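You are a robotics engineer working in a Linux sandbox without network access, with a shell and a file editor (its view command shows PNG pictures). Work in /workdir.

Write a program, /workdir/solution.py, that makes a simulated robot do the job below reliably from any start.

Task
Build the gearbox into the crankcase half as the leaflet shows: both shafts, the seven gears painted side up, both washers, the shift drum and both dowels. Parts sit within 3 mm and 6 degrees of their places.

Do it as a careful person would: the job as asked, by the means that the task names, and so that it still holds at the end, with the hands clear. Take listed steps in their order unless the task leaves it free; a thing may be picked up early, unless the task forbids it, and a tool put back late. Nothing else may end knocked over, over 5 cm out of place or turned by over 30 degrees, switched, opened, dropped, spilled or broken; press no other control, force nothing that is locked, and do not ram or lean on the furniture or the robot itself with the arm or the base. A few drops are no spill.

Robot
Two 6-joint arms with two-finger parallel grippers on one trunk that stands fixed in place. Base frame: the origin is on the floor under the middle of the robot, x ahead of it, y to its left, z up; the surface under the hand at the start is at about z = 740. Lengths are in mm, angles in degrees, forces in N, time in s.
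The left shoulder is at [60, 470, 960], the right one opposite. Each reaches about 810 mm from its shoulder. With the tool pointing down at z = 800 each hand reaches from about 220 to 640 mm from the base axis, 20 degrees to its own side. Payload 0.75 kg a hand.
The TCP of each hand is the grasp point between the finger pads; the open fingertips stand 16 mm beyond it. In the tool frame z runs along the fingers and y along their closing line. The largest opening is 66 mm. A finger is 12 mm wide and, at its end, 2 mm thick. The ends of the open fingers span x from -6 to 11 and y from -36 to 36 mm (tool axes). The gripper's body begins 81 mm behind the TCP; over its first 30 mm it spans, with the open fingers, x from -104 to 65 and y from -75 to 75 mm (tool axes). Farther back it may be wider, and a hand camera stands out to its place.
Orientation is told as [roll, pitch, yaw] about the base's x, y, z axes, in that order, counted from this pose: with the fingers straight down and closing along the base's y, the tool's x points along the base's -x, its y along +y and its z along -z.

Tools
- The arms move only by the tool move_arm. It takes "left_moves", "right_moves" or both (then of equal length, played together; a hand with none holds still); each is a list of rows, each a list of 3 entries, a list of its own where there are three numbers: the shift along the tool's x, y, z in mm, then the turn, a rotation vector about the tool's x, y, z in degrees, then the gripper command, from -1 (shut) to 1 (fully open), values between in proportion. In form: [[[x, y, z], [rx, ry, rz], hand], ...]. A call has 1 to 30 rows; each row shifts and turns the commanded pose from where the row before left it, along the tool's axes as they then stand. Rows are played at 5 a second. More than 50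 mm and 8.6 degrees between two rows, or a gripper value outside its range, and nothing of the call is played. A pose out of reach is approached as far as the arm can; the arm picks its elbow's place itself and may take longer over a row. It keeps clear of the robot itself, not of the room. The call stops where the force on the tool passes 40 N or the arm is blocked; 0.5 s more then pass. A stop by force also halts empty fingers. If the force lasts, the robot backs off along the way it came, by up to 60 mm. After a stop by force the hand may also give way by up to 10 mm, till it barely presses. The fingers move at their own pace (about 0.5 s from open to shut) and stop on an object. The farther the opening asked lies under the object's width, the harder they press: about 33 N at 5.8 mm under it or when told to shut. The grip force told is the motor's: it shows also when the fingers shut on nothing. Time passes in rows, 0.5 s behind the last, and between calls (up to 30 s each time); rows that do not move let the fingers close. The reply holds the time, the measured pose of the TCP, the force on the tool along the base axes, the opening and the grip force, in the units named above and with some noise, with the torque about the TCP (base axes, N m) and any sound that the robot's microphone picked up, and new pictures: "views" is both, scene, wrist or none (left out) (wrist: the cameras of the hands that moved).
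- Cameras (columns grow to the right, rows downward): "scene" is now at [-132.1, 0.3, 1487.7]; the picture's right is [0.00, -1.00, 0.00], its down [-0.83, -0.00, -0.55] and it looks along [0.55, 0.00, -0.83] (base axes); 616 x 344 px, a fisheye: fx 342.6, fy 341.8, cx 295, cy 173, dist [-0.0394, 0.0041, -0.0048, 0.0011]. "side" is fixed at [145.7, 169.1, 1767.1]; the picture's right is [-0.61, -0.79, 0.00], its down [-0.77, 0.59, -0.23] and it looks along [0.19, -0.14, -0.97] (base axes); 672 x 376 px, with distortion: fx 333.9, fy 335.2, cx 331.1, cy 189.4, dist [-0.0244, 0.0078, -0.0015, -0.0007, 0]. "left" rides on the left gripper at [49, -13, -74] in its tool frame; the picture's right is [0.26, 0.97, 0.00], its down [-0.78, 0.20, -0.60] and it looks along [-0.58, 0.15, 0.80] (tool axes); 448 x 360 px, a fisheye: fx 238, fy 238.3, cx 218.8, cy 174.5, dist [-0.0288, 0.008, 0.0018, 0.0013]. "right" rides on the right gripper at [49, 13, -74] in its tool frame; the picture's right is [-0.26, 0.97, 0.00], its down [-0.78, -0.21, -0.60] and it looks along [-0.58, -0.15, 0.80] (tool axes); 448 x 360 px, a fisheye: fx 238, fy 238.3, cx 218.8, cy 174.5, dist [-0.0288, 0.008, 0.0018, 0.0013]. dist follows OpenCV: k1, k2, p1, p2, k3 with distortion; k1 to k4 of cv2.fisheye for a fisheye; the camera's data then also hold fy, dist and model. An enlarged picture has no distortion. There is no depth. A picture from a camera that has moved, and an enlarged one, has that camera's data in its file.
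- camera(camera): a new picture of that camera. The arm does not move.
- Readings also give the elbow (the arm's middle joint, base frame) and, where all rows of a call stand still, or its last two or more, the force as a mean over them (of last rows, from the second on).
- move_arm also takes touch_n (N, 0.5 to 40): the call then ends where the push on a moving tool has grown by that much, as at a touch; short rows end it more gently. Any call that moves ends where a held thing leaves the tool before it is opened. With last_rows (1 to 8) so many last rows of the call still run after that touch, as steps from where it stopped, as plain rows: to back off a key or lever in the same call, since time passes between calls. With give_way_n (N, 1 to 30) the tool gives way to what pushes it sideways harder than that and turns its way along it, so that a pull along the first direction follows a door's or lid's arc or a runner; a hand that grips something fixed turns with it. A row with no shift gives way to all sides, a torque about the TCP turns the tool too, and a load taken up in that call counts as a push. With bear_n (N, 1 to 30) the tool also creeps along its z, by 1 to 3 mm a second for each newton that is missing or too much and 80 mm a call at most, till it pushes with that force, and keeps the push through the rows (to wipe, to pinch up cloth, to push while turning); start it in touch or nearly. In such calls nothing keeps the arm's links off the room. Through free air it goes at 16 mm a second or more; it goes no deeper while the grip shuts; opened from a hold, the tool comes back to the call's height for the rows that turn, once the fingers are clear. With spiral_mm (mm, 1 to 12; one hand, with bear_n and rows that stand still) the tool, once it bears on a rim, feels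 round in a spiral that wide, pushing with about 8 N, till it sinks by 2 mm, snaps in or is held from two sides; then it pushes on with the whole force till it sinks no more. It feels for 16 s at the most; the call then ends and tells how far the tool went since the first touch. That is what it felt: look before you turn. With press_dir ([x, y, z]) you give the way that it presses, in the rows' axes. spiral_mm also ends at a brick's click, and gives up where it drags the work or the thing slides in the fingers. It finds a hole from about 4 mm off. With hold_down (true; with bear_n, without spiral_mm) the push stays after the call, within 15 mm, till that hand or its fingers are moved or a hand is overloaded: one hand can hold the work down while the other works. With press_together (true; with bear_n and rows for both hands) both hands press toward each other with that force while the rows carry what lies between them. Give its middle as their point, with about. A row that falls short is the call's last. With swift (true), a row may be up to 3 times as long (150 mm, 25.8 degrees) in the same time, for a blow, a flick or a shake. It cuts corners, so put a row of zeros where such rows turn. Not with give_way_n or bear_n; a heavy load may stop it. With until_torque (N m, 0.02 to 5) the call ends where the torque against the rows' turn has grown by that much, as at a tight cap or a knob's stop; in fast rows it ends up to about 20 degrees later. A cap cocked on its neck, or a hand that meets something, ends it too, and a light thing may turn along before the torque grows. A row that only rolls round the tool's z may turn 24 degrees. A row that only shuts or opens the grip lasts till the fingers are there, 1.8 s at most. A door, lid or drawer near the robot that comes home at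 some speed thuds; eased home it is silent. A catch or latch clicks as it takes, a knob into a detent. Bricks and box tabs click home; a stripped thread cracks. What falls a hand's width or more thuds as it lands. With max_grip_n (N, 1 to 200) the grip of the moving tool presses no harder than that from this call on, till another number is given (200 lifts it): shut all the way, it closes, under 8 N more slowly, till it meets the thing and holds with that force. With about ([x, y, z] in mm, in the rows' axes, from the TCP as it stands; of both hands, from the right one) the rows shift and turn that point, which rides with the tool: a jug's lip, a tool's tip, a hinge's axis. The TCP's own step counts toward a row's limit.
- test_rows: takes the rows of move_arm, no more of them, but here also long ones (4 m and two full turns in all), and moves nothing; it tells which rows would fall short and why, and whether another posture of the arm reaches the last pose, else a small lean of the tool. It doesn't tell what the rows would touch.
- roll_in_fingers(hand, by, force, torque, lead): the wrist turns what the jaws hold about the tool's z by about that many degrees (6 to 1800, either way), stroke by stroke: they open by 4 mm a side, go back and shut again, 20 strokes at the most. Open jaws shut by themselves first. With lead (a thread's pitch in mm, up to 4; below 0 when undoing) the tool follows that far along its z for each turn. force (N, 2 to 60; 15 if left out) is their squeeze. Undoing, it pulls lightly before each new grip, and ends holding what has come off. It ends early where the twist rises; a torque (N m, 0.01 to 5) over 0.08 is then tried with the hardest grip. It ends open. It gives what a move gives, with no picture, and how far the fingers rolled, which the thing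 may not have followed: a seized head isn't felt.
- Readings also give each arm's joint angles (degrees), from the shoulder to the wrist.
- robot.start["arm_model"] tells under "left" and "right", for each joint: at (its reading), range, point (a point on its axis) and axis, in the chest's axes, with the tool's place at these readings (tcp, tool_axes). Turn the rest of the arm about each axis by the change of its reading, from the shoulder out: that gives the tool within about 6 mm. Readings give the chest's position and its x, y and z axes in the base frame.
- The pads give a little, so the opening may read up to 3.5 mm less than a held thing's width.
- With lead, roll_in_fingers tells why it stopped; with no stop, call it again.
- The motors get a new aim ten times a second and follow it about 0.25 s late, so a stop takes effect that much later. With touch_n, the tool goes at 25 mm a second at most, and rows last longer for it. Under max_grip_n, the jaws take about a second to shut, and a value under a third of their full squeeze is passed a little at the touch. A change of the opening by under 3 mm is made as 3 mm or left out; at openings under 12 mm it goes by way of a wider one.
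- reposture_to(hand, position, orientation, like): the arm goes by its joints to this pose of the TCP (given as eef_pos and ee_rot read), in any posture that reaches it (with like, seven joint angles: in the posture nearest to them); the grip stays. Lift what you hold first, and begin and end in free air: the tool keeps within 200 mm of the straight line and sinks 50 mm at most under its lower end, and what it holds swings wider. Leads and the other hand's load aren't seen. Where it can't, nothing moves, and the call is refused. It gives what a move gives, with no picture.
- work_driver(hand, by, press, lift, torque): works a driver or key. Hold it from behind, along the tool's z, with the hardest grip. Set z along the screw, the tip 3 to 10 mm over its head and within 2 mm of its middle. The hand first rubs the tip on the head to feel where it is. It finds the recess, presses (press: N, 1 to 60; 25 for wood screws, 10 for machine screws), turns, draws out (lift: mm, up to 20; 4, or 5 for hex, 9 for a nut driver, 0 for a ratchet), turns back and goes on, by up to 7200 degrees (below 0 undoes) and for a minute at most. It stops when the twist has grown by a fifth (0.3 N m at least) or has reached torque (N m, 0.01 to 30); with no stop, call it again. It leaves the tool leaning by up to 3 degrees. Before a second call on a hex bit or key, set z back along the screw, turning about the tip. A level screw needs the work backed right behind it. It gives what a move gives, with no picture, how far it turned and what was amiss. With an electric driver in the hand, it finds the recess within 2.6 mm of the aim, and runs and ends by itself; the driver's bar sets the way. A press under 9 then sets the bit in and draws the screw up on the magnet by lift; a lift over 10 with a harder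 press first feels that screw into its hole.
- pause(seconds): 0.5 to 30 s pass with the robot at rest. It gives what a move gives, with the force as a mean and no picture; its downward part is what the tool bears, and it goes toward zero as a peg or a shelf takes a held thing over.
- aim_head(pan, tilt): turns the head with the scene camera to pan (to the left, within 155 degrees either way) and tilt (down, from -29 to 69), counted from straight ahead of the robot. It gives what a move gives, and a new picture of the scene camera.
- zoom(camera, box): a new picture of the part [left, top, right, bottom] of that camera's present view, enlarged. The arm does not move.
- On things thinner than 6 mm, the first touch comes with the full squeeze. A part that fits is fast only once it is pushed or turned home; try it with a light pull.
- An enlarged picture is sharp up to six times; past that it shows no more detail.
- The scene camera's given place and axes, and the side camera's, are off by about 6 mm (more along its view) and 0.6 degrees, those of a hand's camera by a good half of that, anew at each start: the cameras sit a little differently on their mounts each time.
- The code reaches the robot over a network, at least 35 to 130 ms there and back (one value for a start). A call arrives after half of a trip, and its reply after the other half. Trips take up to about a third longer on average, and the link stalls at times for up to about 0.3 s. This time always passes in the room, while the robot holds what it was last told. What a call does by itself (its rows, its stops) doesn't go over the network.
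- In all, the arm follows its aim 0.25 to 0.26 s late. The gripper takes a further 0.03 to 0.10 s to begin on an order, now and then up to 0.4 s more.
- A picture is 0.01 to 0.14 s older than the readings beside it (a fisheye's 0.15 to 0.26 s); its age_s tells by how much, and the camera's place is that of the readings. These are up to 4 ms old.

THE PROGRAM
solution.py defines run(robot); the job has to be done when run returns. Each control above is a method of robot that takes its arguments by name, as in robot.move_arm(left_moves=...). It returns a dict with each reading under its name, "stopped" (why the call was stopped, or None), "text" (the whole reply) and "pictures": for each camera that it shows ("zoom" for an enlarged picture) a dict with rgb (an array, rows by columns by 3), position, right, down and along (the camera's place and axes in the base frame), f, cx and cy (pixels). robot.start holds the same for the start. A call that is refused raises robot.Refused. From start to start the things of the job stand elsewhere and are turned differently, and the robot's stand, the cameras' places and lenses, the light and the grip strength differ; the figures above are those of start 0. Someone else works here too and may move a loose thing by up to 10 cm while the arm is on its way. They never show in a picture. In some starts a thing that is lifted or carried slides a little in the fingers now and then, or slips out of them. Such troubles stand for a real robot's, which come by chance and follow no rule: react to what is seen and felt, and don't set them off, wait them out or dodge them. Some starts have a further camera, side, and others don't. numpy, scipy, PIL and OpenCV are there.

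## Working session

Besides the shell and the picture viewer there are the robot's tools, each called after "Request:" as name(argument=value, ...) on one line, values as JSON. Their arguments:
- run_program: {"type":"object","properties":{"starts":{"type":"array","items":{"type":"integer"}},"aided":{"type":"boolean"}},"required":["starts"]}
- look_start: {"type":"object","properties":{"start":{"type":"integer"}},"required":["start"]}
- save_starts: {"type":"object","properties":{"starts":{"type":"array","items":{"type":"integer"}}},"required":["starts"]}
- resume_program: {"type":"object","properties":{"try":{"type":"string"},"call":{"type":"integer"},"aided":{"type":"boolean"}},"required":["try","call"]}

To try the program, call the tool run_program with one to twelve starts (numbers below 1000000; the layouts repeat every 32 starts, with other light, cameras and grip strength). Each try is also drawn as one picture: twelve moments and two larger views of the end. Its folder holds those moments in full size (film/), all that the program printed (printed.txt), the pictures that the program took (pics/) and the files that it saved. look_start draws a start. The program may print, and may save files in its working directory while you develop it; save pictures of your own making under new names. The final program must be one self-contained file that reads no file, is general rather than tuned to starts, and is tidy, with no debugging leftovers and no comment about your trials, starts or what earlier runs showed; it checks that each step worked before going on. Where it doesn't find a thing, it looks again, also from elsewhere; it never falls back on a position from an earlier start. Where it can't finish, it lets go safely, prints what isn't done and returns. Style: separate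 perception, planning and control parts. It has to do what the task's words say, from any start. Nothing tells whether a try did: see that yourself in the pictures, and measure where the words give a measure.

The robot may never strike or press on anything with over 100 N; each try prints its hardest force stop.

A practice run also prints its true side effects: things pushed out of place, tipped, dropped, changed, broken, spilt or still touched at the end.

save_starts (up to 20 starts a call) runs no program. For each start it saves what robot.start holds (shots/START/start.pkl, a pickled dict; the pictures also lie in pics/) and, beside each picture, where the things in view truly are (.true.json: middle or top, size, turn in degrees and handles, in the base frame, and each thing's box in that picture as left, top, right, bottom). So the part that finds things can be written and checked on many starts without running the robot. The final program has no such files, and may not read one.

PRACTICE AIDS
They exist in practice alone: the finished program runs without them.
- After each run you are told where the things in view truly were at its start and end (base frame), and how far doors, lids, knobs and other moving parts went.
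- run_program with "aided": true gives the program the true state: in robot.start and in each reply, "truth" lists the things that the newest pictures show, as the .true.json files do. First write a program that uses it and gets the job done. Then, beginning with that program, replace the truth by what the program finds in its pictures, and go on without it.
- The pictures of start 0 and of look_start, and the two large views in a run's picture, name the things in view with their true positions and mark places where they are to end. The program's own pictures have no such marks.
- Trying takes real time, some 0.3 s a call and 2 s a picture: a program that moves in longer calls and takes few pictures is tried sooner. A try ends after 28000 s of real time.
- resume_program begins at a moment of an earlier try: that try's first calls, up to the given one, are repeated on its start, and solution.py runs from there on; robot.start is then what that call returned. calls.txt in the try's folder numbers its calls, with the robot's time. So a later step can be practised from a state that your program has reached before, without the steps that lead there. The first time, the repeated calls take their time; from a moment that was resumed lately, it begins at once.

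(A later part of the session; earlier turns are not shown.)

View /workdir/view/seatz.png

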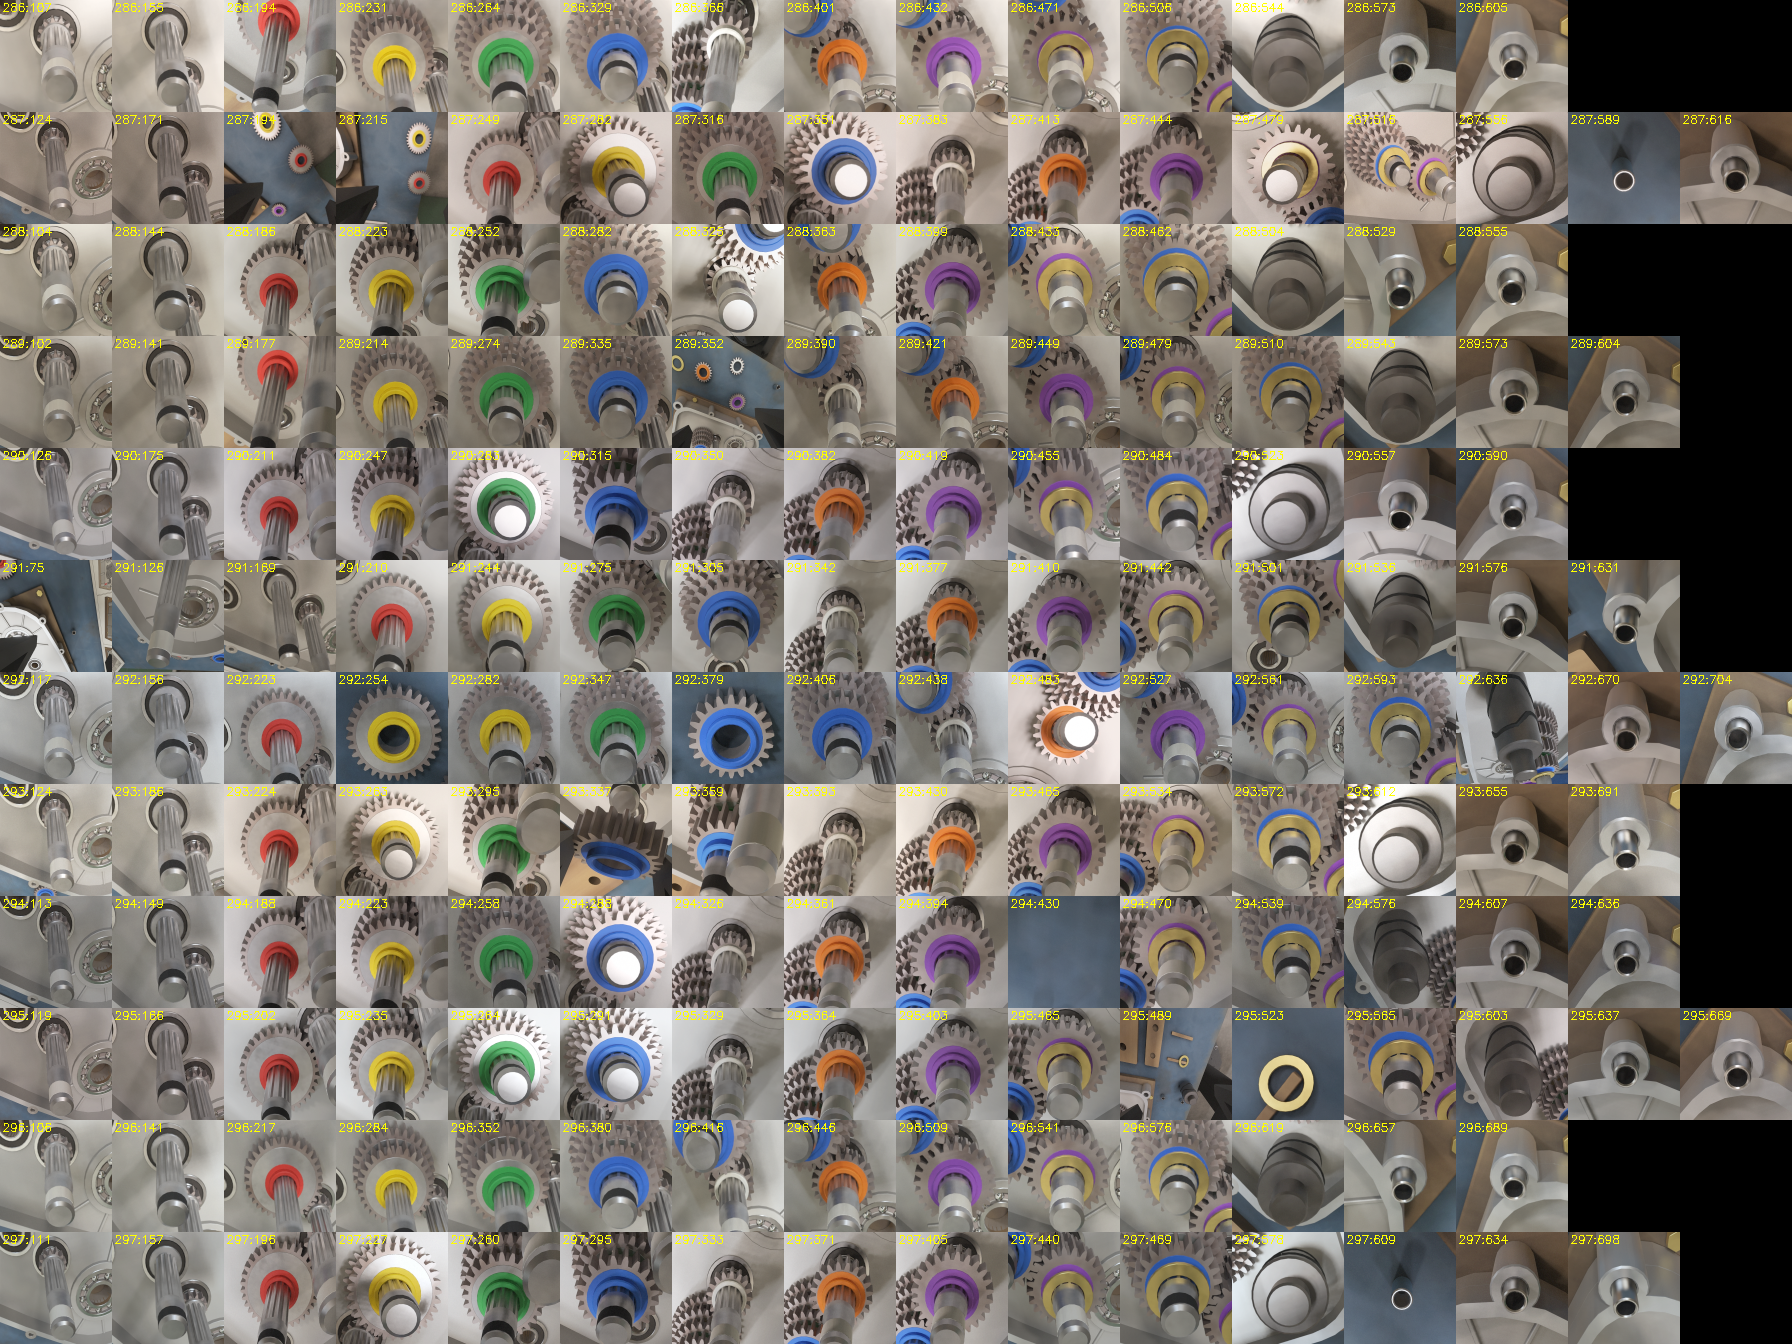

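View /workdir/runs/040_start288/film.png

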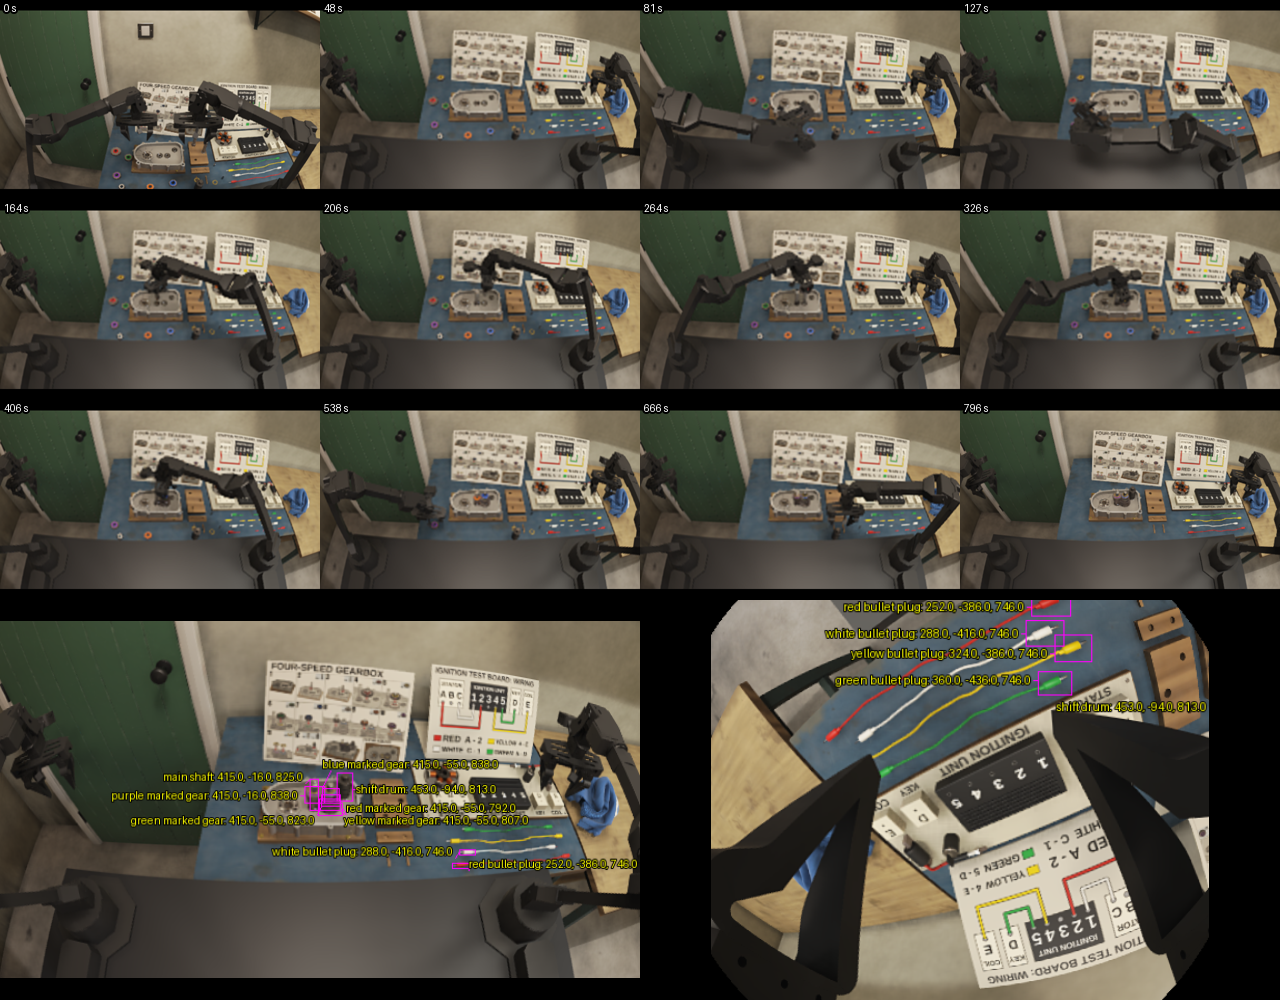

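View /workdir/runs/040_start291/film.png

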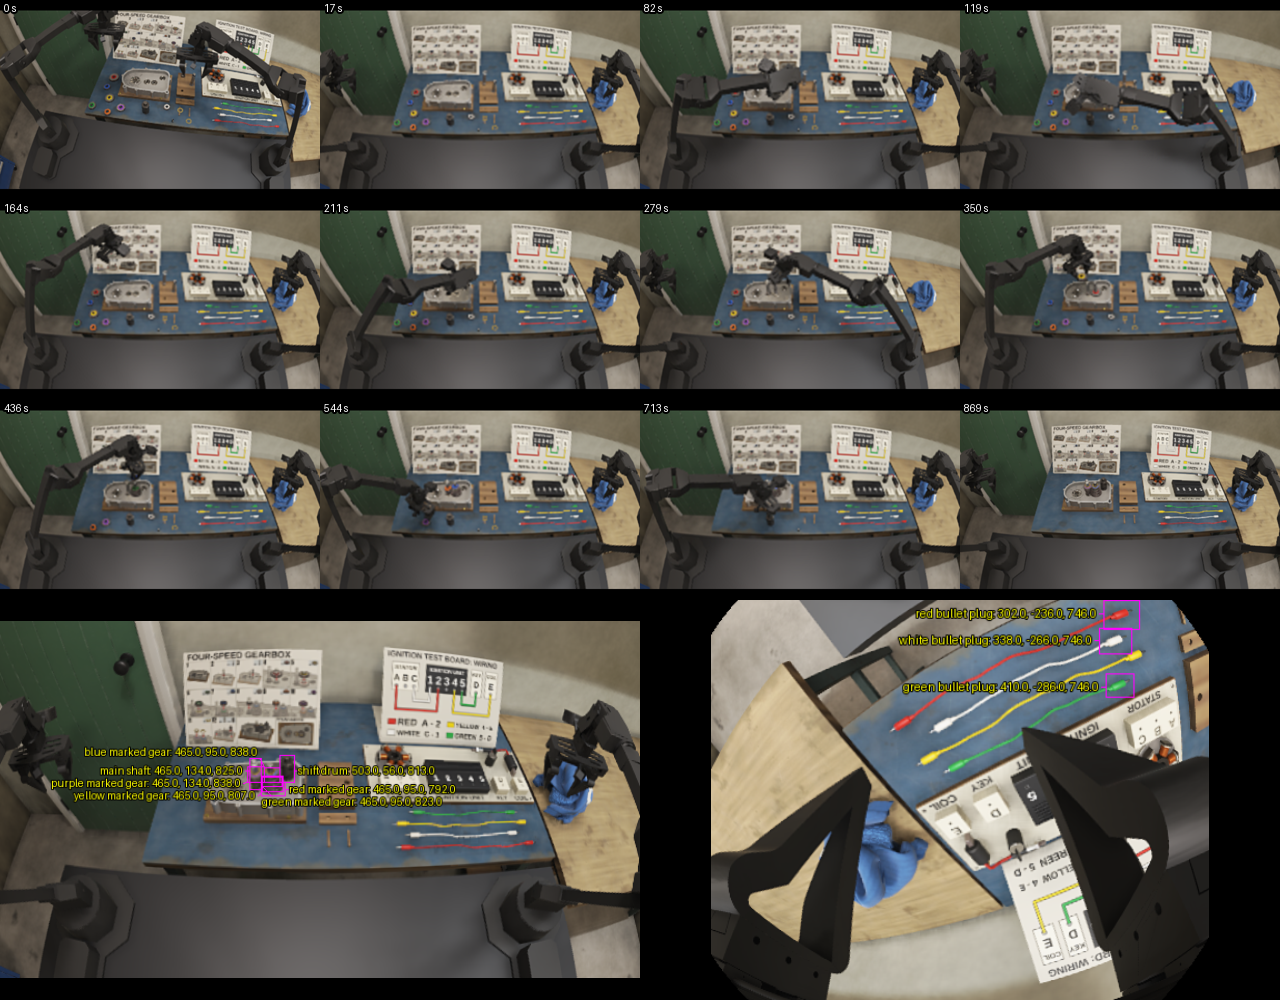

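```bash
cd /workdir && ls runs/040_start288/pics | tail -14; ls runs/040_start291/pics | tail -14; tail -12 runs/040_start288/calls.txt | cut -c1-200; head -5 runs/040_start291/calls.txt | cut -c1-200; grep -c . runs/040_start291/calls.txt; grep -n -i "stop\|pass" runs/040_start291/calls.txt | cut -c1-200 | head
```

```text
529_zoom.json
529_zoom.png
531_right.json
531_right.png
532_zoom.json
532_zoom.png
541_right.json
541_right.png
542_zoom.json
542_zoom.png
554_right.json
554_right.png
555_zoom.json
555_zoom.png
588_zoom.json
588_zoom.png
598_left.json
598_left.png
599_zoom.json
599_zoom.png
610_left.json
610_left.png
611_zoom.json
611_zoom.png
630_left.json
630_left.png
631_zoom.json
631_zoom.png
501 783.9 s move_arm
502 784.6 s move_arm
503 785.4 s move_arm
504 786.5 s move_arm
505 787.3 s move_arm
506 788.0 s move_arm
507 789.0 s move_arm
508 790.3 s move_arm
509 791.5 s move_arm
510 791.5 s camera
511 791.7 s zoom
512 796.0 s move_arm
1 1.1 s pause
2 1.9 s reposture_to
3 4.5 s move_arm
4 5.5 s pause
5 6.4 s reposture_to
587
```

View /workdir/view/lastz.png

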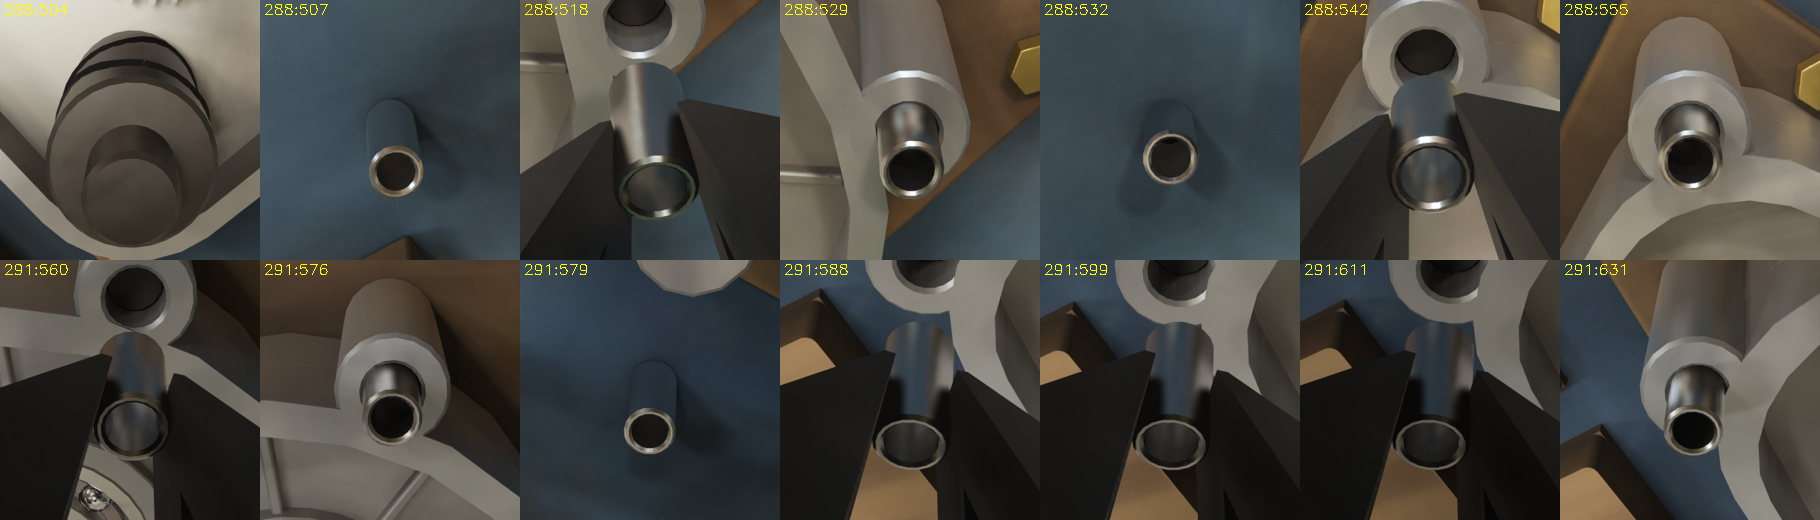

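```bash
cd /workdir && python3 - <<'E'
import cv2, numpy as np, glob
def tile(fs, name, S=(336,270), n=5):
    ims=[]
    for f in fs:
        im=cv2.resize(cv2.imread(f),S,interpolation=cv2.INTER_AREA)
        cv2.putText(im,f.split('start')[1][:3]+':'+f.split('/')[-1][:-4],(3,14),0,0.5,(0,255,255),1); ims.append(im)
    while len(ims)%n: ims.append(np.zeros_like(ims[0]))
    cv2.imwrite(name,np.vstack([np.hstack(ims[i:i+n]) for i in range(0,len(ims),n)]))
num=lambda f:int(f.split('/')[-1].split('_')[0])
fs=sorted(glob.glob('runs/040_start288/pics/*.png'),key=num)
a=[f for f in fs if num(f)>=460 and 'zoom' not in f]
print([f.split('/')[-1] for f in a])
tile(a[-10:],'view/w288.png',(448,360),4)
fs=sorted(glob.glob('runs/040_start291/pics/*.png'),key=num)
print([f.split('/')[-1][:-4] for f in fs])
E
awk '{d=$2-p; p=$2; printf "%s:%s(%.1f) ", $1, substr($4,1,4), d}' runs/040_start291/calls.txt | fold -w 220
```

```text
['461_right.png', '465_right.png', '480_right.png', '503_right.png', '506_right.png', '517_right.png', '528_right.png', '531_right.png', '541_right.png', '554_right.png']
['000_scene', '000_left', '000_right', '000_side', '009_scene', '010_zoom', '011_zoom', '013_zoom', '014_zoom', '015_zoom', '016_zoom', '017_zoom', '023_left', '027_left', '031_left', '034_left', '036_left', '040_left', '043_left', '049_right', '053_right', '057_right', '059_right', '063_right', '065_right', '068_right', '074_left', '075_zoom', '077_left', '078_zoom', '103_left', '104_zoom', '125_left', '126_zoom', '132_right', '133_zoom', '148_right', '149_zoom', '168_right', '169_zoom', '174_left', '175_zoom', '189_left', '190_zoom', '209_left', '210_zoom', '212_left', '213_zoom', '223_left', '224_zoom', '243_left', '244_zoom', '246_left', '247_zoom', '258_left', '259_zoom', '274_left',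 '275_zoom', '278_left', '279_zoom', '290_left', '291_zoom', '304_left', '305_zoom', '307_left', '308_zoom', '317_left', '318_zoom', '341_left', '342_zoom', '344_left', '345_zoom', '358_left', '359_zoom', '376_left', '377_zoom', '380_left', '381_zoom', '391_left', '392_zoom', '409_left', '410_zoom', '412_left', '413_zoom', '427_left', '428_zoom', '441_left', '442_zoom', '447_right', '448_zoom', '474_left', '475_zoom', '487_left', '488_zoom', '500_left', '501_zoom', '503_left', '504_zoom', '514_left', '515_zoom', '535_left', '536_zoom', '538_left', '539_zoom', '547_left', '548_zoom', '559_left', '560_zoom', '575_left', '576_zoom', '578_left', '579_zoom', '587_left', '588_zoom', '598_left', '599_zoom', '610_left', '611_zoom', '630_left', '631_zoom']
1:paus(1.1) 2:repo(0.8) 3:move(2.6) 4:paus(1.0) 5:repo(0.9) 6:move(4.2) 7:aim_(1.1) 8:zoom(2.4) 9:zoom(2.7) 10:zoom(0.1) 11:zoom(0.2) 12:zoom(0.1) 13:zoom(0.1) 14:zoom(0.1) 15:paus(31.1) 16:repo(0.8) 17:move(5.5) 18:came
(0.1) 19:move(7.9) 20:move(2.0) 21:came(0.0) 22:move(8.7) 23:move(1.0) 24:came(0.1) 25:move(7.7) 26:came(0.3) 27:move(4.6) 28:came(0.1) 29:move(6.9) 30:move(1.4) 31:came(0.1) 32:move(6.0) 33:came(0.1) 34:move(3.0) 35:pau
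s(1.1) 36:repo(0.8) 37:move(4.7) 38:came(0.1) 39:move(7.8) 40:move(1.6) 41:came(0.1) 42:move(8.0) 43:move(0.8) 44:came(0.1) 45:move(4.8) 46:came(0.1) 47:move(7.1) 48:move(0.8) 49:came(0.1) 50:move(5.0) 51:came(0.0) 52:mo
ve(3.9) 53:came(0.1) 54:move(5.1) 55:paus(1.1) 56:repo(0.8) 57:move(4.9) 58:came(0.1) 59:zoom(0.1) 60:move(5.5) 61:came(0.0) 62:zoom(0.4) 63:move(1.0) 64:move(0.9) 65:move(2.0) 66:move(0.7) 67:move(0.8) 68:move(1.0) 69:m
ove(1.4) 70:move(1.2) 71:move(0.8) 72:move(1.0) 73:move(0.9) 74:move(0.8) 75:move(0.8) 76:move(0.8) 77:move(0.8) 78:move(0.9) 79:move(1.8) 80:paus(1.1) 81:repo(0.8) 82:move(1.4) 83:move(5.4) 84:came(0.0) 85:zoom(3.7) 86:
move(11.4) 87:move(0.8) 88:move(0.8) 89:move(0.8) 90:move(0.8) 91:move(0.8) 92:move(1.0) 93:move(1.0) 94:move(0.8) 95:move(0.8) 96:move(0.8) 97:move(0.8) 98:move(0.8) 99:move(0.8) 100:move(0.8) 101:move(1.0) 102:move(2.6
) 103:move(1.2) 104:came(0.1) 105:zoom(0.1) 106:move(6.0) 107:paus(1.1) 108:repo(0.8) 109:move(4.1) 110:came(0.0) 111:zoom(0.5) 112:move(1.4) 113:move(0.8) 114:move(1.8) 115:move(0.8) 116:move(0.8) 117:move(0.8) 118:move
(1.6) 119:move(1.0) 120:move(0.8) 121:move(0.8) 122:move(0.8) 123:move(6.7) 124:move(2.2) 125:came(0.1) 126:zoom(3.8) 127:move(1.4) 128:move(0.8) 129:move(0.8) 130:move(0.8) 131:move(0.8) 132:move(0.8) 133:move(0.8) 134:
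move(1.2) 135:move(0.8) 136:move(0.8) 137:move(0.8) 138:move(0.8) 139:move(0.9) 140:move(1.2) 141:move(2.2) 142:move(1.2) 143:came(0.1) 144:zoom(0.1) 145:move(7.0) 146:paus(1.1) 147:repo(0.8) 148:move(4.1) 149:came(0.0) 
150:zoom(0.4) 151:move(1.0) 152:move(0.8) 153:move(0.8) 154:move(1.0) 155:move(0.8) 156:move(0.8) 157:move(0.8) 158:move(0.8) 159:move(1.2) 160:move(6.8) 161:move(2.2) 162:came(0.1) 163:zoom(1.2) 164:move(1.5) 165:move(0
.8) 166:move(0.8) 167:move(0.8) 168:move(0.8) 169:move(1.2) 170:move(0.7) 171:move(1.0) 172:move(1.0) 173:move(1.0) 174:move(1.0) 175:move(1.0) 176:move(1.0) 177:move(0.8) 178:move(1.0) 179:move(2.6) 180:move(1.0) 181:ca
me(0.1) 182:zoom(0.2) 183:move(6.9) 184:came(0.1) 185:zoom(0.3) 186:move(1.0) 187:move(0.8) 188:move(0.8) 189:move(0.8) 190:move(0.8) 191:move(1.1) 192:move(6.8) 193:move(2.4) 194:came(0.0) 195:zoom(1.1) 196:move(1.9) 19
7:move(0.8) 198:move(0.8) 199:move(0.8) 200:move(0.8) 201:move(0.8) 202:move(0.8) 203:move(1.0) 204:move(1.2) 205:move(1.0) 206:move(1.0) 207:move(1.0) 208:move(0.7) 209:move(1.0) 210:move(1.2) 211:move(2.4) 212:move(1.2
) 213:came(0.1) 214:zoom(0.2) 215:move(6.0) 216:came(0.1) 217:zoom(0.3) 218:move(1.5) 219:move(0.8) 220:move(0.8) 221:move(0.7) 222:move(0.8) 223:move(0.9) 224:move(1.1) 225:move(6.7) 226:move(4.2) 227:came(0.1) 228:zoom
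(1.0) 229:move(1.7) 230:move(0.8) 231:move(0.8) 232:move(0.8) 233:move(0.8) 234:move(1.0) 235:move(1.1) 236:move(1.0) 237:move(1.0) 238:move(1.0) 239:move(0.8) 240:move(1.2) 241:move(2.0) 242:move(1.2) 243:came(0.1) 244:
zoom(0.2) 245:move(7.4) 246:came(0.1) 247:zoom(0.1) 248:move(1.2) 249:move(0.9) 250:move(0.8) 251:move(0.7) 252:move(1.0) 253:move(0.8) 254:move(1.2) 255:move(6.8) 256:move(2.5) 257:came(0.0) 258:zoom(1.0) 259:move(1.6) 
260:move(0.8) 261:move(0.8) 262:move(0.8) 263:move(1.0) 264:move(1.0) 265:move(1.0) 266:move(1.0) 267:move(0.8) 268:move(1.2) 269:move(1.8) 270:move(1.2) 271:came(0.1) 272:zoom(0.1) 273:move(6.2) 274:came(0.1) 275:zoom(0
.4) 276:move(1.0) 277:move(0.8) 278:move(0.8) 279:move(0.7) 280:move(1.2) 281:move(6.8) 282:move(1.0) 283:came(0.1) 284:zoom(0.6) 285:move(1.3) 286:move(1.1) 287:move(0.8) 288:move(0.7) 289:move(0.8) 290:move(0.9) 291:mo
ve(0.7) 292:move(0.8) 293:move(1.0) 294:move(1.0) 295:move(1.0) 296:move(1.0) 297:move(1.0) 298:move(1.0) 299:move(1.0) 300:move(1.0) 301:move(0.8) 302:move(0.8) 303:move(1.2) 304:move(2.6) 305:move(1.2) 306:came(0.1) 30
7:zoom(0.2) 308:move(7.4) 309:came(0.1) 310:zoom(0.6) 311:move(1.9) 312:move(0.8) 313:move(0.8) 314:move(0.8) 315:move(0.8) 316:move(0.8) 317:move(1.0) 318:move(0.8) 319:move(1.2) 320:move(6.9) 321:move(2.2) 322:came(0.1
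) 323:zoom(0.8) 324:move(1.9) 325:move(0.8) 326:move(0.8) 327:move(0.8) 328:move(0.9) 329:move(0.8) 330:move(1.0) 331:move(1.0) 332:move(1.0) 333:move(1.2) 334:move(1.0) 335:move(0.9) 336:move(0.8) 337:move(1.2) 338:move
(2.5) 339:move(1.2) 340:came(0.0) 341:zoom(0.3) 342:move(6.5) 343:came(0.1) 344:zoom(0.4) 345:move(1.3) 346:move(0.8) 347:move(0.7) 348:move(0.8) 349:move(1.0) 350:move(0.8) 351:move(1.7) 352:move(6.9) 353:move(1.2) 354:
came(0.0) 355:zoom(1.0) 356:move(6.8) 357:move(0.7) 358:move(0.9) 359:move(0.7) 360:move(0.8) 361:move(0.8) 362:move(1.0) 363:move(1.0) 364:move(1.1) 365:move(1.0) 366:move(0.8) 367:move(0.8) 368:move(1.2) 369:move(2.0) 
370:move(1.2) 371:came(0.1) 372:zoom(0.2) 373:move(10.1) 374:came(0.1) 375:zoom(0.4) 376:move(1.6) 377:move(0.7) 378:move(1.0) 379:move(0.8) 380:move(1.0) 381:move(0.8) 382:move(0.8) 383:move(0.8) 384:move(0.8) 385:move(
1.2) 386:move(6.9) 387:move(1.0) 388:came(0.1) 389:zoom(0.8) 390:move(1.9) 391:move(0.8) 392:move(0.7) 393:move(0.8) 394:move(0.8) 395:move(0.8) 396:move(1.0) 397:move(1.0) 398:move(0.8) 399:move(1.0) 400:move(1.8) 401:m
ove(1.2) 402:came(0.1) 403:zoom(0.1) 404:move(8.7) 405:paus(1.0) 406:repo(0.9) 407:move(5.1) 408:came(0.1) 409:zoom(0.3) 410:move(1.7) 411:move(0.8) 412:move(0.8) 413:move(0.8) 414:move(0.8) 415:move(0.8) 416:move(0.8) 4
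17:move(1.2) 418:move(5.7) 419:move(0.9) 420:move(0.9) 421:move(0.8) 422:move(0.8) 423:move(0.8) 424:move(0.8) 425:move(0.8) 426:move(1.2) 427:move(1.2) 428:move(1.1) 429:move(7.0) 430:paus(1.1) 431:repo(0.8) 432:move(6.
1) 433:came(0.1) 434:zoom(0.5) 435:move(1.8) 436:move(0.8) 437:move(0.8) 438:move(0.8) 439:move(0.8) 440:move(0.8) 441:move(0.8) 442:move(0.7) 443:move(1.2) 444:move(6.8) 445:move(1.0) 446:came(0.1) 447:zoom(1.1) 448:mov
e(1.8) 449:move(0.8) 450:move(1.0) 451:move(0.8) 452:move(1.0) 453:move(1.0) 454:move(0.8) 455:move(0.8) 456:move(1.2) 457:move(1.6) 458:move(1.2) 459:came(0.1) 460:zoom(0.3) 461:move(3.6) 462:came(0.0) 463:zoom(0.3) 464
:move(1.6) 465:move(1.4) 466:move(0.8) 467:move(0.8) 468:move(0.8) 469:move(1.2) 470:move(6.8) 471:move(2.0) 472:came(0.0) 473:zoom(2.8) 474:move(16.1) 475:move(0.8) 476:move(0.8) 477:move(0.8) 478:move(0.8) 479:move(0.8
) 480:move(0.9) 481:move(0.8) 482:move(1.2) 483:move(0.8) 484:move(0.8) 485:move(0.9) 486:move(0.8) 487:move(0.8) 488:move(0.8) 489:move(1.2) 490:move(1.8) 491:move(1.2) 492:came(0.0) 493:zoom(0.2) 494:move(5.4) 495:came
(0.1) 496:zoom(0.4) 497:move(1.2) 498:move(0.8) 499:move(0.8) 500:move(0.8) 501:move(1.2) 502:move(6.7) 503:move(1.3) 504:came(0.0) 505:zoom(1.0) 506:move(1.6) 507:move(0.8) 508:move(0.8) 509:move(0.9) 510:move(0.9) 511:
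move(1.2) 512:move(0.8) 513:move(1.2) 514:move(1.4) 515:came(0.1) 516:zoom(0.5) 517:move(1.3) 518:move(0.8) 519:move(0.8) 520:move(0.8) 521:move(0.8) 522:move(0.8) 523:move(0.8) 524:move(0.8) 525:move(0.8) 526:move(0.8) 
527:move(1.0) 528:move(1.2) 529:move(1.3) 530:move(1.6) 531:came(0.1) 532:zoom(0.2) 533:move(5.0) 534:came(0.0) 535:zoom(0.4) 536:move(1.7) 537:move(0.7) 538:move(1.0) 539:move(0.8) 540:move(1.2) 541:move(6.8) 542:move(2
.2) 543:came(0.1) 544:zoom(0.8) 545:move(1.6) 546:move(0.8) 547:move(0.8) 548:move(0.8) 549:move(1.0) 550:move(0.8) 551:move(1.2) 552:move(1.7) 553:came(0.1) 554:zoom(0.8) 555:move(1.2) 556:move(0.8) 557:move(1.0) 558:mo
ve(0.8) 559:move(0.8) 560:move(0.8) 561:move(0.8) 562:move(0.8) 563:move(1.2) 564:move(1.3) 565:came(0.1) 566:zoom(0.6) 567:move(1.4) 568:move(0.8) 569:move(0.8) 570:move(0.8) 571:move(0.8) 572:move(0.8) 573:move(0.8) 57
4:move(0.8) 575:move(0.8) 576:move(0.8) 577:move(0.8) 578:move(0.9) 579:move(0.8) 580:move(0.8) 581:move(0.8) 582:move(1.0) 583:move(1.4) 584:move(1.4) 585:came(0.1) 586:zoom(0.1) 587:move(5.8) 
```

View /workdir/view/w288.png

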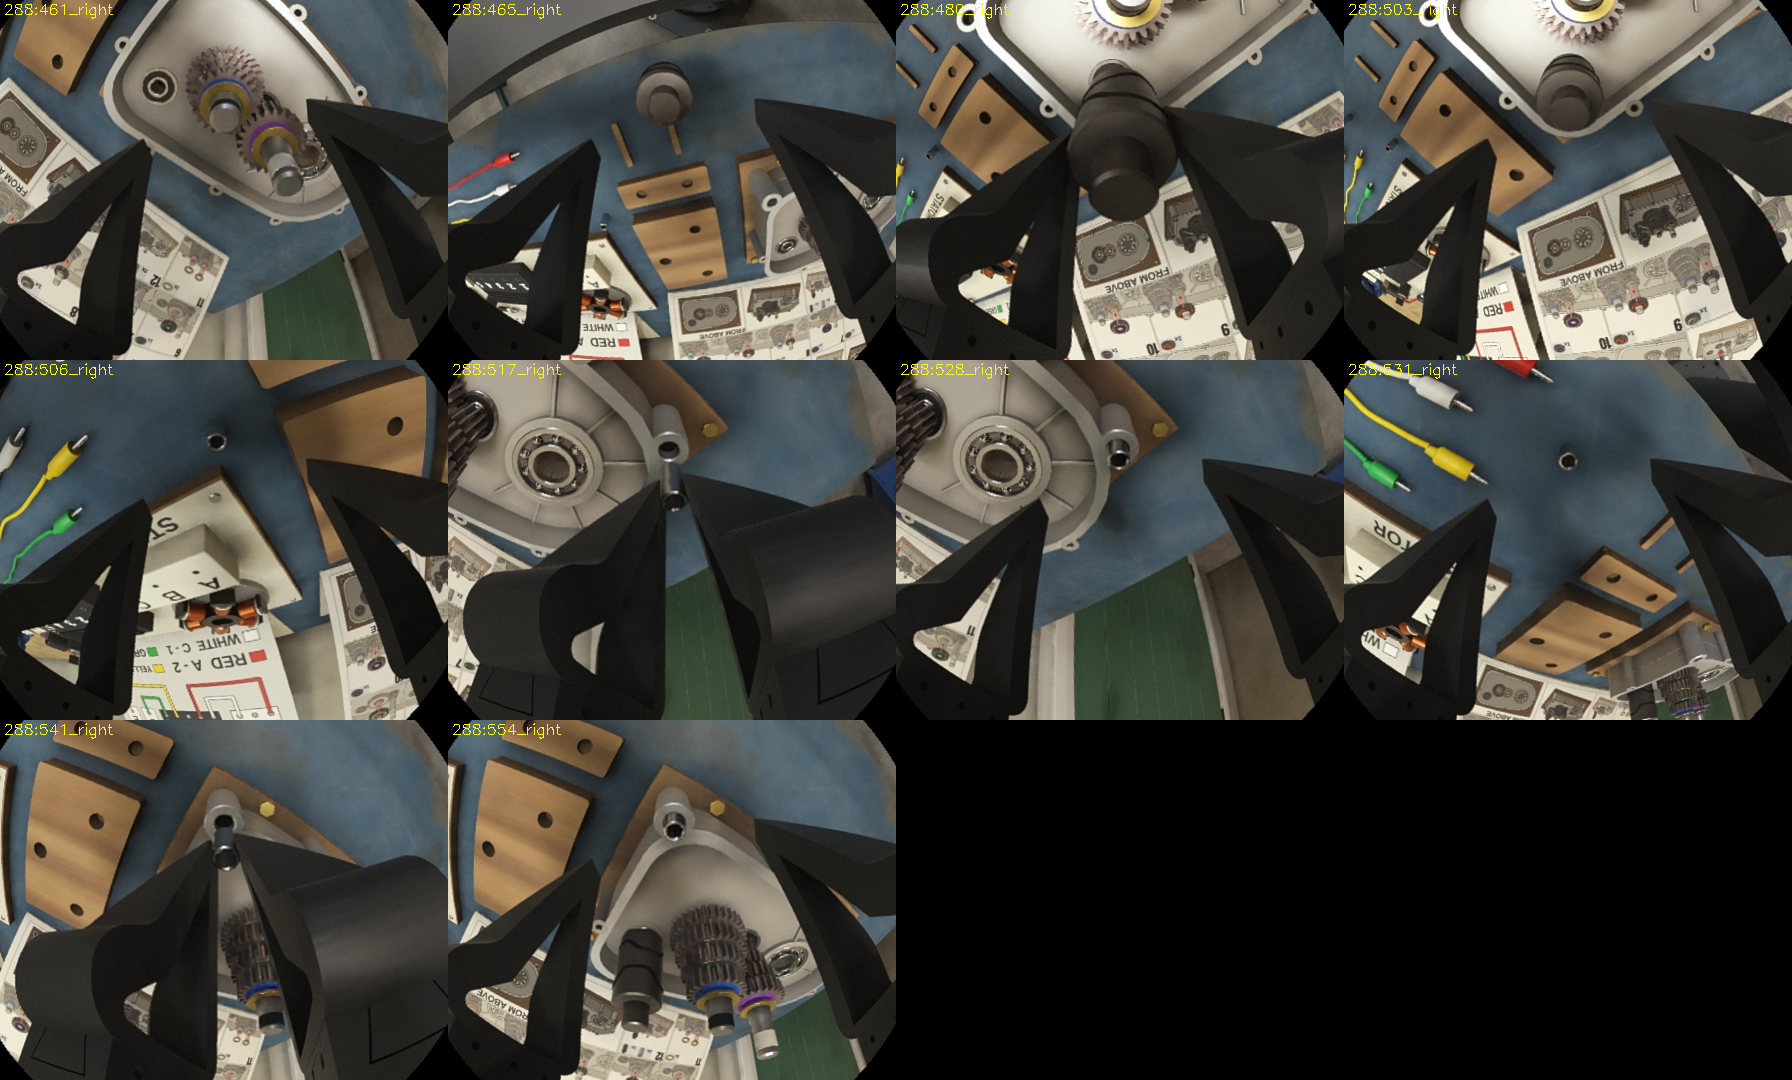

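```bash
cd /workdir && cmp solution.py runs/040_start297/solution.py && echo "same as tested" ; grep -n -E "^import|^from" solution.py; echo ---; grep -n "print(" solution.py; echo ---; grep -n -i -E "trial|earlier run|practice|tuned|TODO|XXX|hack|seed|imwrite|np\.save|np\.load|os\.|sys\." solution.py; echo ---; grep -n -E "^# |^class |^def run" solution.py | head -90; echo ---; sed -n 1,40p solution.py; echo ...; tail -75 solution.py
```

```text
same as tested
8:import math
9:from dataclasses import dataclass, replace
10:from functools import lru_cache
11:from itertools import product
13:import cv2
14:import numpy as np
15:from scipy.ndimage import gaussian_filter1d
16:from scipy.spatial import ConvexHull
17:from scipy.spatial.transform import Rotation
---
2739:                print(f"{part.name}: {trouble}")
2756:        print(f"Stopped: {trouble}")
2758:    print("Not fitted: " + ", ".join(undone) if undone else "The gearbox is built.")
---
1285:def best_poses(view, shape, trials, spacing):
1286:    """The few poses in which the view most likely shows the part. A trial is a turn with origins to sweep."""
1288:    for R, origins in trials:
1417:        trials = [(R, middles + R[:, 2] * [3, 3, 0] - R @ shape.middle) for R in leanings(tilts)]
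1418:        fits += [measure_resting([view], shape, pose, 1) for pose in best_poses(view, shape, trials, 2)[:3]]
1927:def viewpoints(model, relief, target, distance, seed):
1929:    rng, points = np.random.default_rng(seed), gripper_points(OPEN)[::7]
1951:def lookout(model, relief, points, distance, slant, seed):
1958:    options = [(cost(q), q) for q in viewpoints(model, relief, target, distance, seed)]
---
19:# ======================================================================================
20:# Geometry
21:# ======================================================================================
70:class Pose:
181:# ======================================================================================
182:# Models: the crankcase, the bench round it, the parts and the gripper
183:# ======================================================================================
189:class Edges:
270:class Colour:
290:class Grip:
311:class Shape:
523:class Seat:
539:class Part:
591:class Block:
635:class Fingers:
667:class Relief:
754:# ======================================================================================
755:# Perception
756:# ======================================================================================
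785:class View:
879:class Fit:
1015:class ArmModel:
1173:class Sighting:
1502:# ======================================================================================
1503:# Planning
1504:# ======================================================================================
1519:class Grasp:
1531:class Stance:
1541:class Carry:
1554:class Drag:
1962:# ======================================================================================
1963:# Control
1964:# ======================================================================================
1969:class Trouble(Exception):
1974:class Halted(Trouble):
1978:class Lost(Trouble):
1982:class Misheld(Trouble):
1986:class Vanished(Trouble):
1991:class Arm:
2205:# ======================================================================================
2206:# The job: looking round the workplace, and fitting the parts
2207:# ======================================================================================
2209:class Workplace:
2467:class Fitter:
2746:def run(robot):
---
"""Builds the gearbox into the crankcase half, in the order of the leaflet.

The file has six parts: geometry, models, perception, planning, control and the job itself.
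Lengths are in mm and angles in degrees. Unless a name says otherwise, places are given in the
bench frame: its origin lies under the main shaft's bearing, z is the height above the floor,
and the countershaft's bearing lies towards -y.
"""
import math
from dataclasses import dataclass, replace
from functools import lru_cache
from itertools import product

import cv2
import numpy as np
from scipy.ndimage import gaussian_filter1d
from scipy.spatial import ConvexHull
from scipy.spatial.transform import Rotation

# ======================================================================================
# Geometry
# ======================================================================================

UP = np.array([0.0, 0.0, 1.0])
RAD = np.pi / 180
norm = np.linalg.norm


def unit(v):
    return v / (norm(v, axis=-1, keepdims=True) + 1e-12)


def turn(vector):
    """Rotation matrix of a rotation vector in degrees."""
    return cv2.Rodrigues(np.asarray(vector, float) * RAD)[0]


def turn_vector(R):
    return Rotation.from_matrix(R).as_rotvec(degrees=True)


...
                self.set_aside(arm, part, grasp)

    def drag(self, arm, part, plan):
        """Draws the part along under the shut fingertips, and looks where it has got to."""
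        aim, tip, start = plan.take.tool, plan.take.grasp.held.p, part.pose
        part.drags += 1
        arm.grip(0)
        self.place.travel(arm, arm.model.joints(aim.raised(HOVER)))
        self.place.look(arm)
        arm.settle(aim.raised(8), tip, 1.2, 4)
        if arm.slide(aim.raised(-6), tip, 2.5, 6.5, 0.9) > 10:
            raise Lost("the fingers met something on their way down")
        arm.wipe(plan.shift + unit(plan.shift) * 5, 4)
        self.withdraw(arm)
        part.last_seen, part.pose, self.place.hunches = part.middle, None, []
        self.place.inspect(part, start.shifted(plan.shift))
        if part.pose is None:
            self.place.letdowns.append((part.shape, part.last_seen))
            raise Trouble("it has not come along with the fingertips")

    def carry_out(self, part, plan):
        """If the plan goes wrong, the hand is taken away empty, and a part that is lost will be looked for."""
        arm = self.place.arms[plan.take.model.hand]
        try:
            self.place.use(arm)
            if isinstance(plan, Drag):
                self.drag(arm, part, plan)
            else:
                self.carry(arm, part, plan)
        except Trouble as trouble:
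            if isinstance(trouble, (Lost, Halted)) or arm.held_width is not None:
                part.last_seen, part.pose = arm.tool.apply(PINCH), None
            self.withdraw(arm)
            raise

    def withdraw(self, arm):
        """Takes the hand up and away, empty."""
        if arm.opening == 0 and arm.width > 1:
            arm.grip(min(OPEN, arm.width + 8))
        points = arm.tool.apply(gripper_points(OPEN))
        clear = np.maximum(self.place.relief().height(points, 3) + 3, TRAVEL_Z)
        arm.rise(max(20, (clear - points[:, 2]).max()))
        arm.grip(OPEN)

    def install(self, part):
        """Tries till the part is seen in its seat. Tells whether it is."""
        troubles = 0
        for _ in range(self.CARRIES):
            try:
                for lost in self.place.missing():
                    if lost is part or lost.last_seen is not None:
                        self.place.find_again(lost)
                if not part.fitted:
                    self.carry_out(*self.plan(part))
            except Trouble as trouble:
                print(f"{part.name}: {trouble}")
                troubles += trouble.tries
            if part.fitted or troubles >= self.TROUBLES:
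                break
        return part.fitted


def run(robot):
    workplace = Workplace(robot)
    try:
        workplace.set_up()
        fitter = Fitter(workplace)
        for part in workplace.parts:
            if not fitter.install(part):
                break
        workplace.use(None)
    except Trouble as trouble:
        print(f"Stopped: {trouble}")
    undone = [part.name for part in workplace.parts if not part.fitted]
    print("Not fitted: " + ", ".join(undone) if undone else "The gearbox is built.")
```

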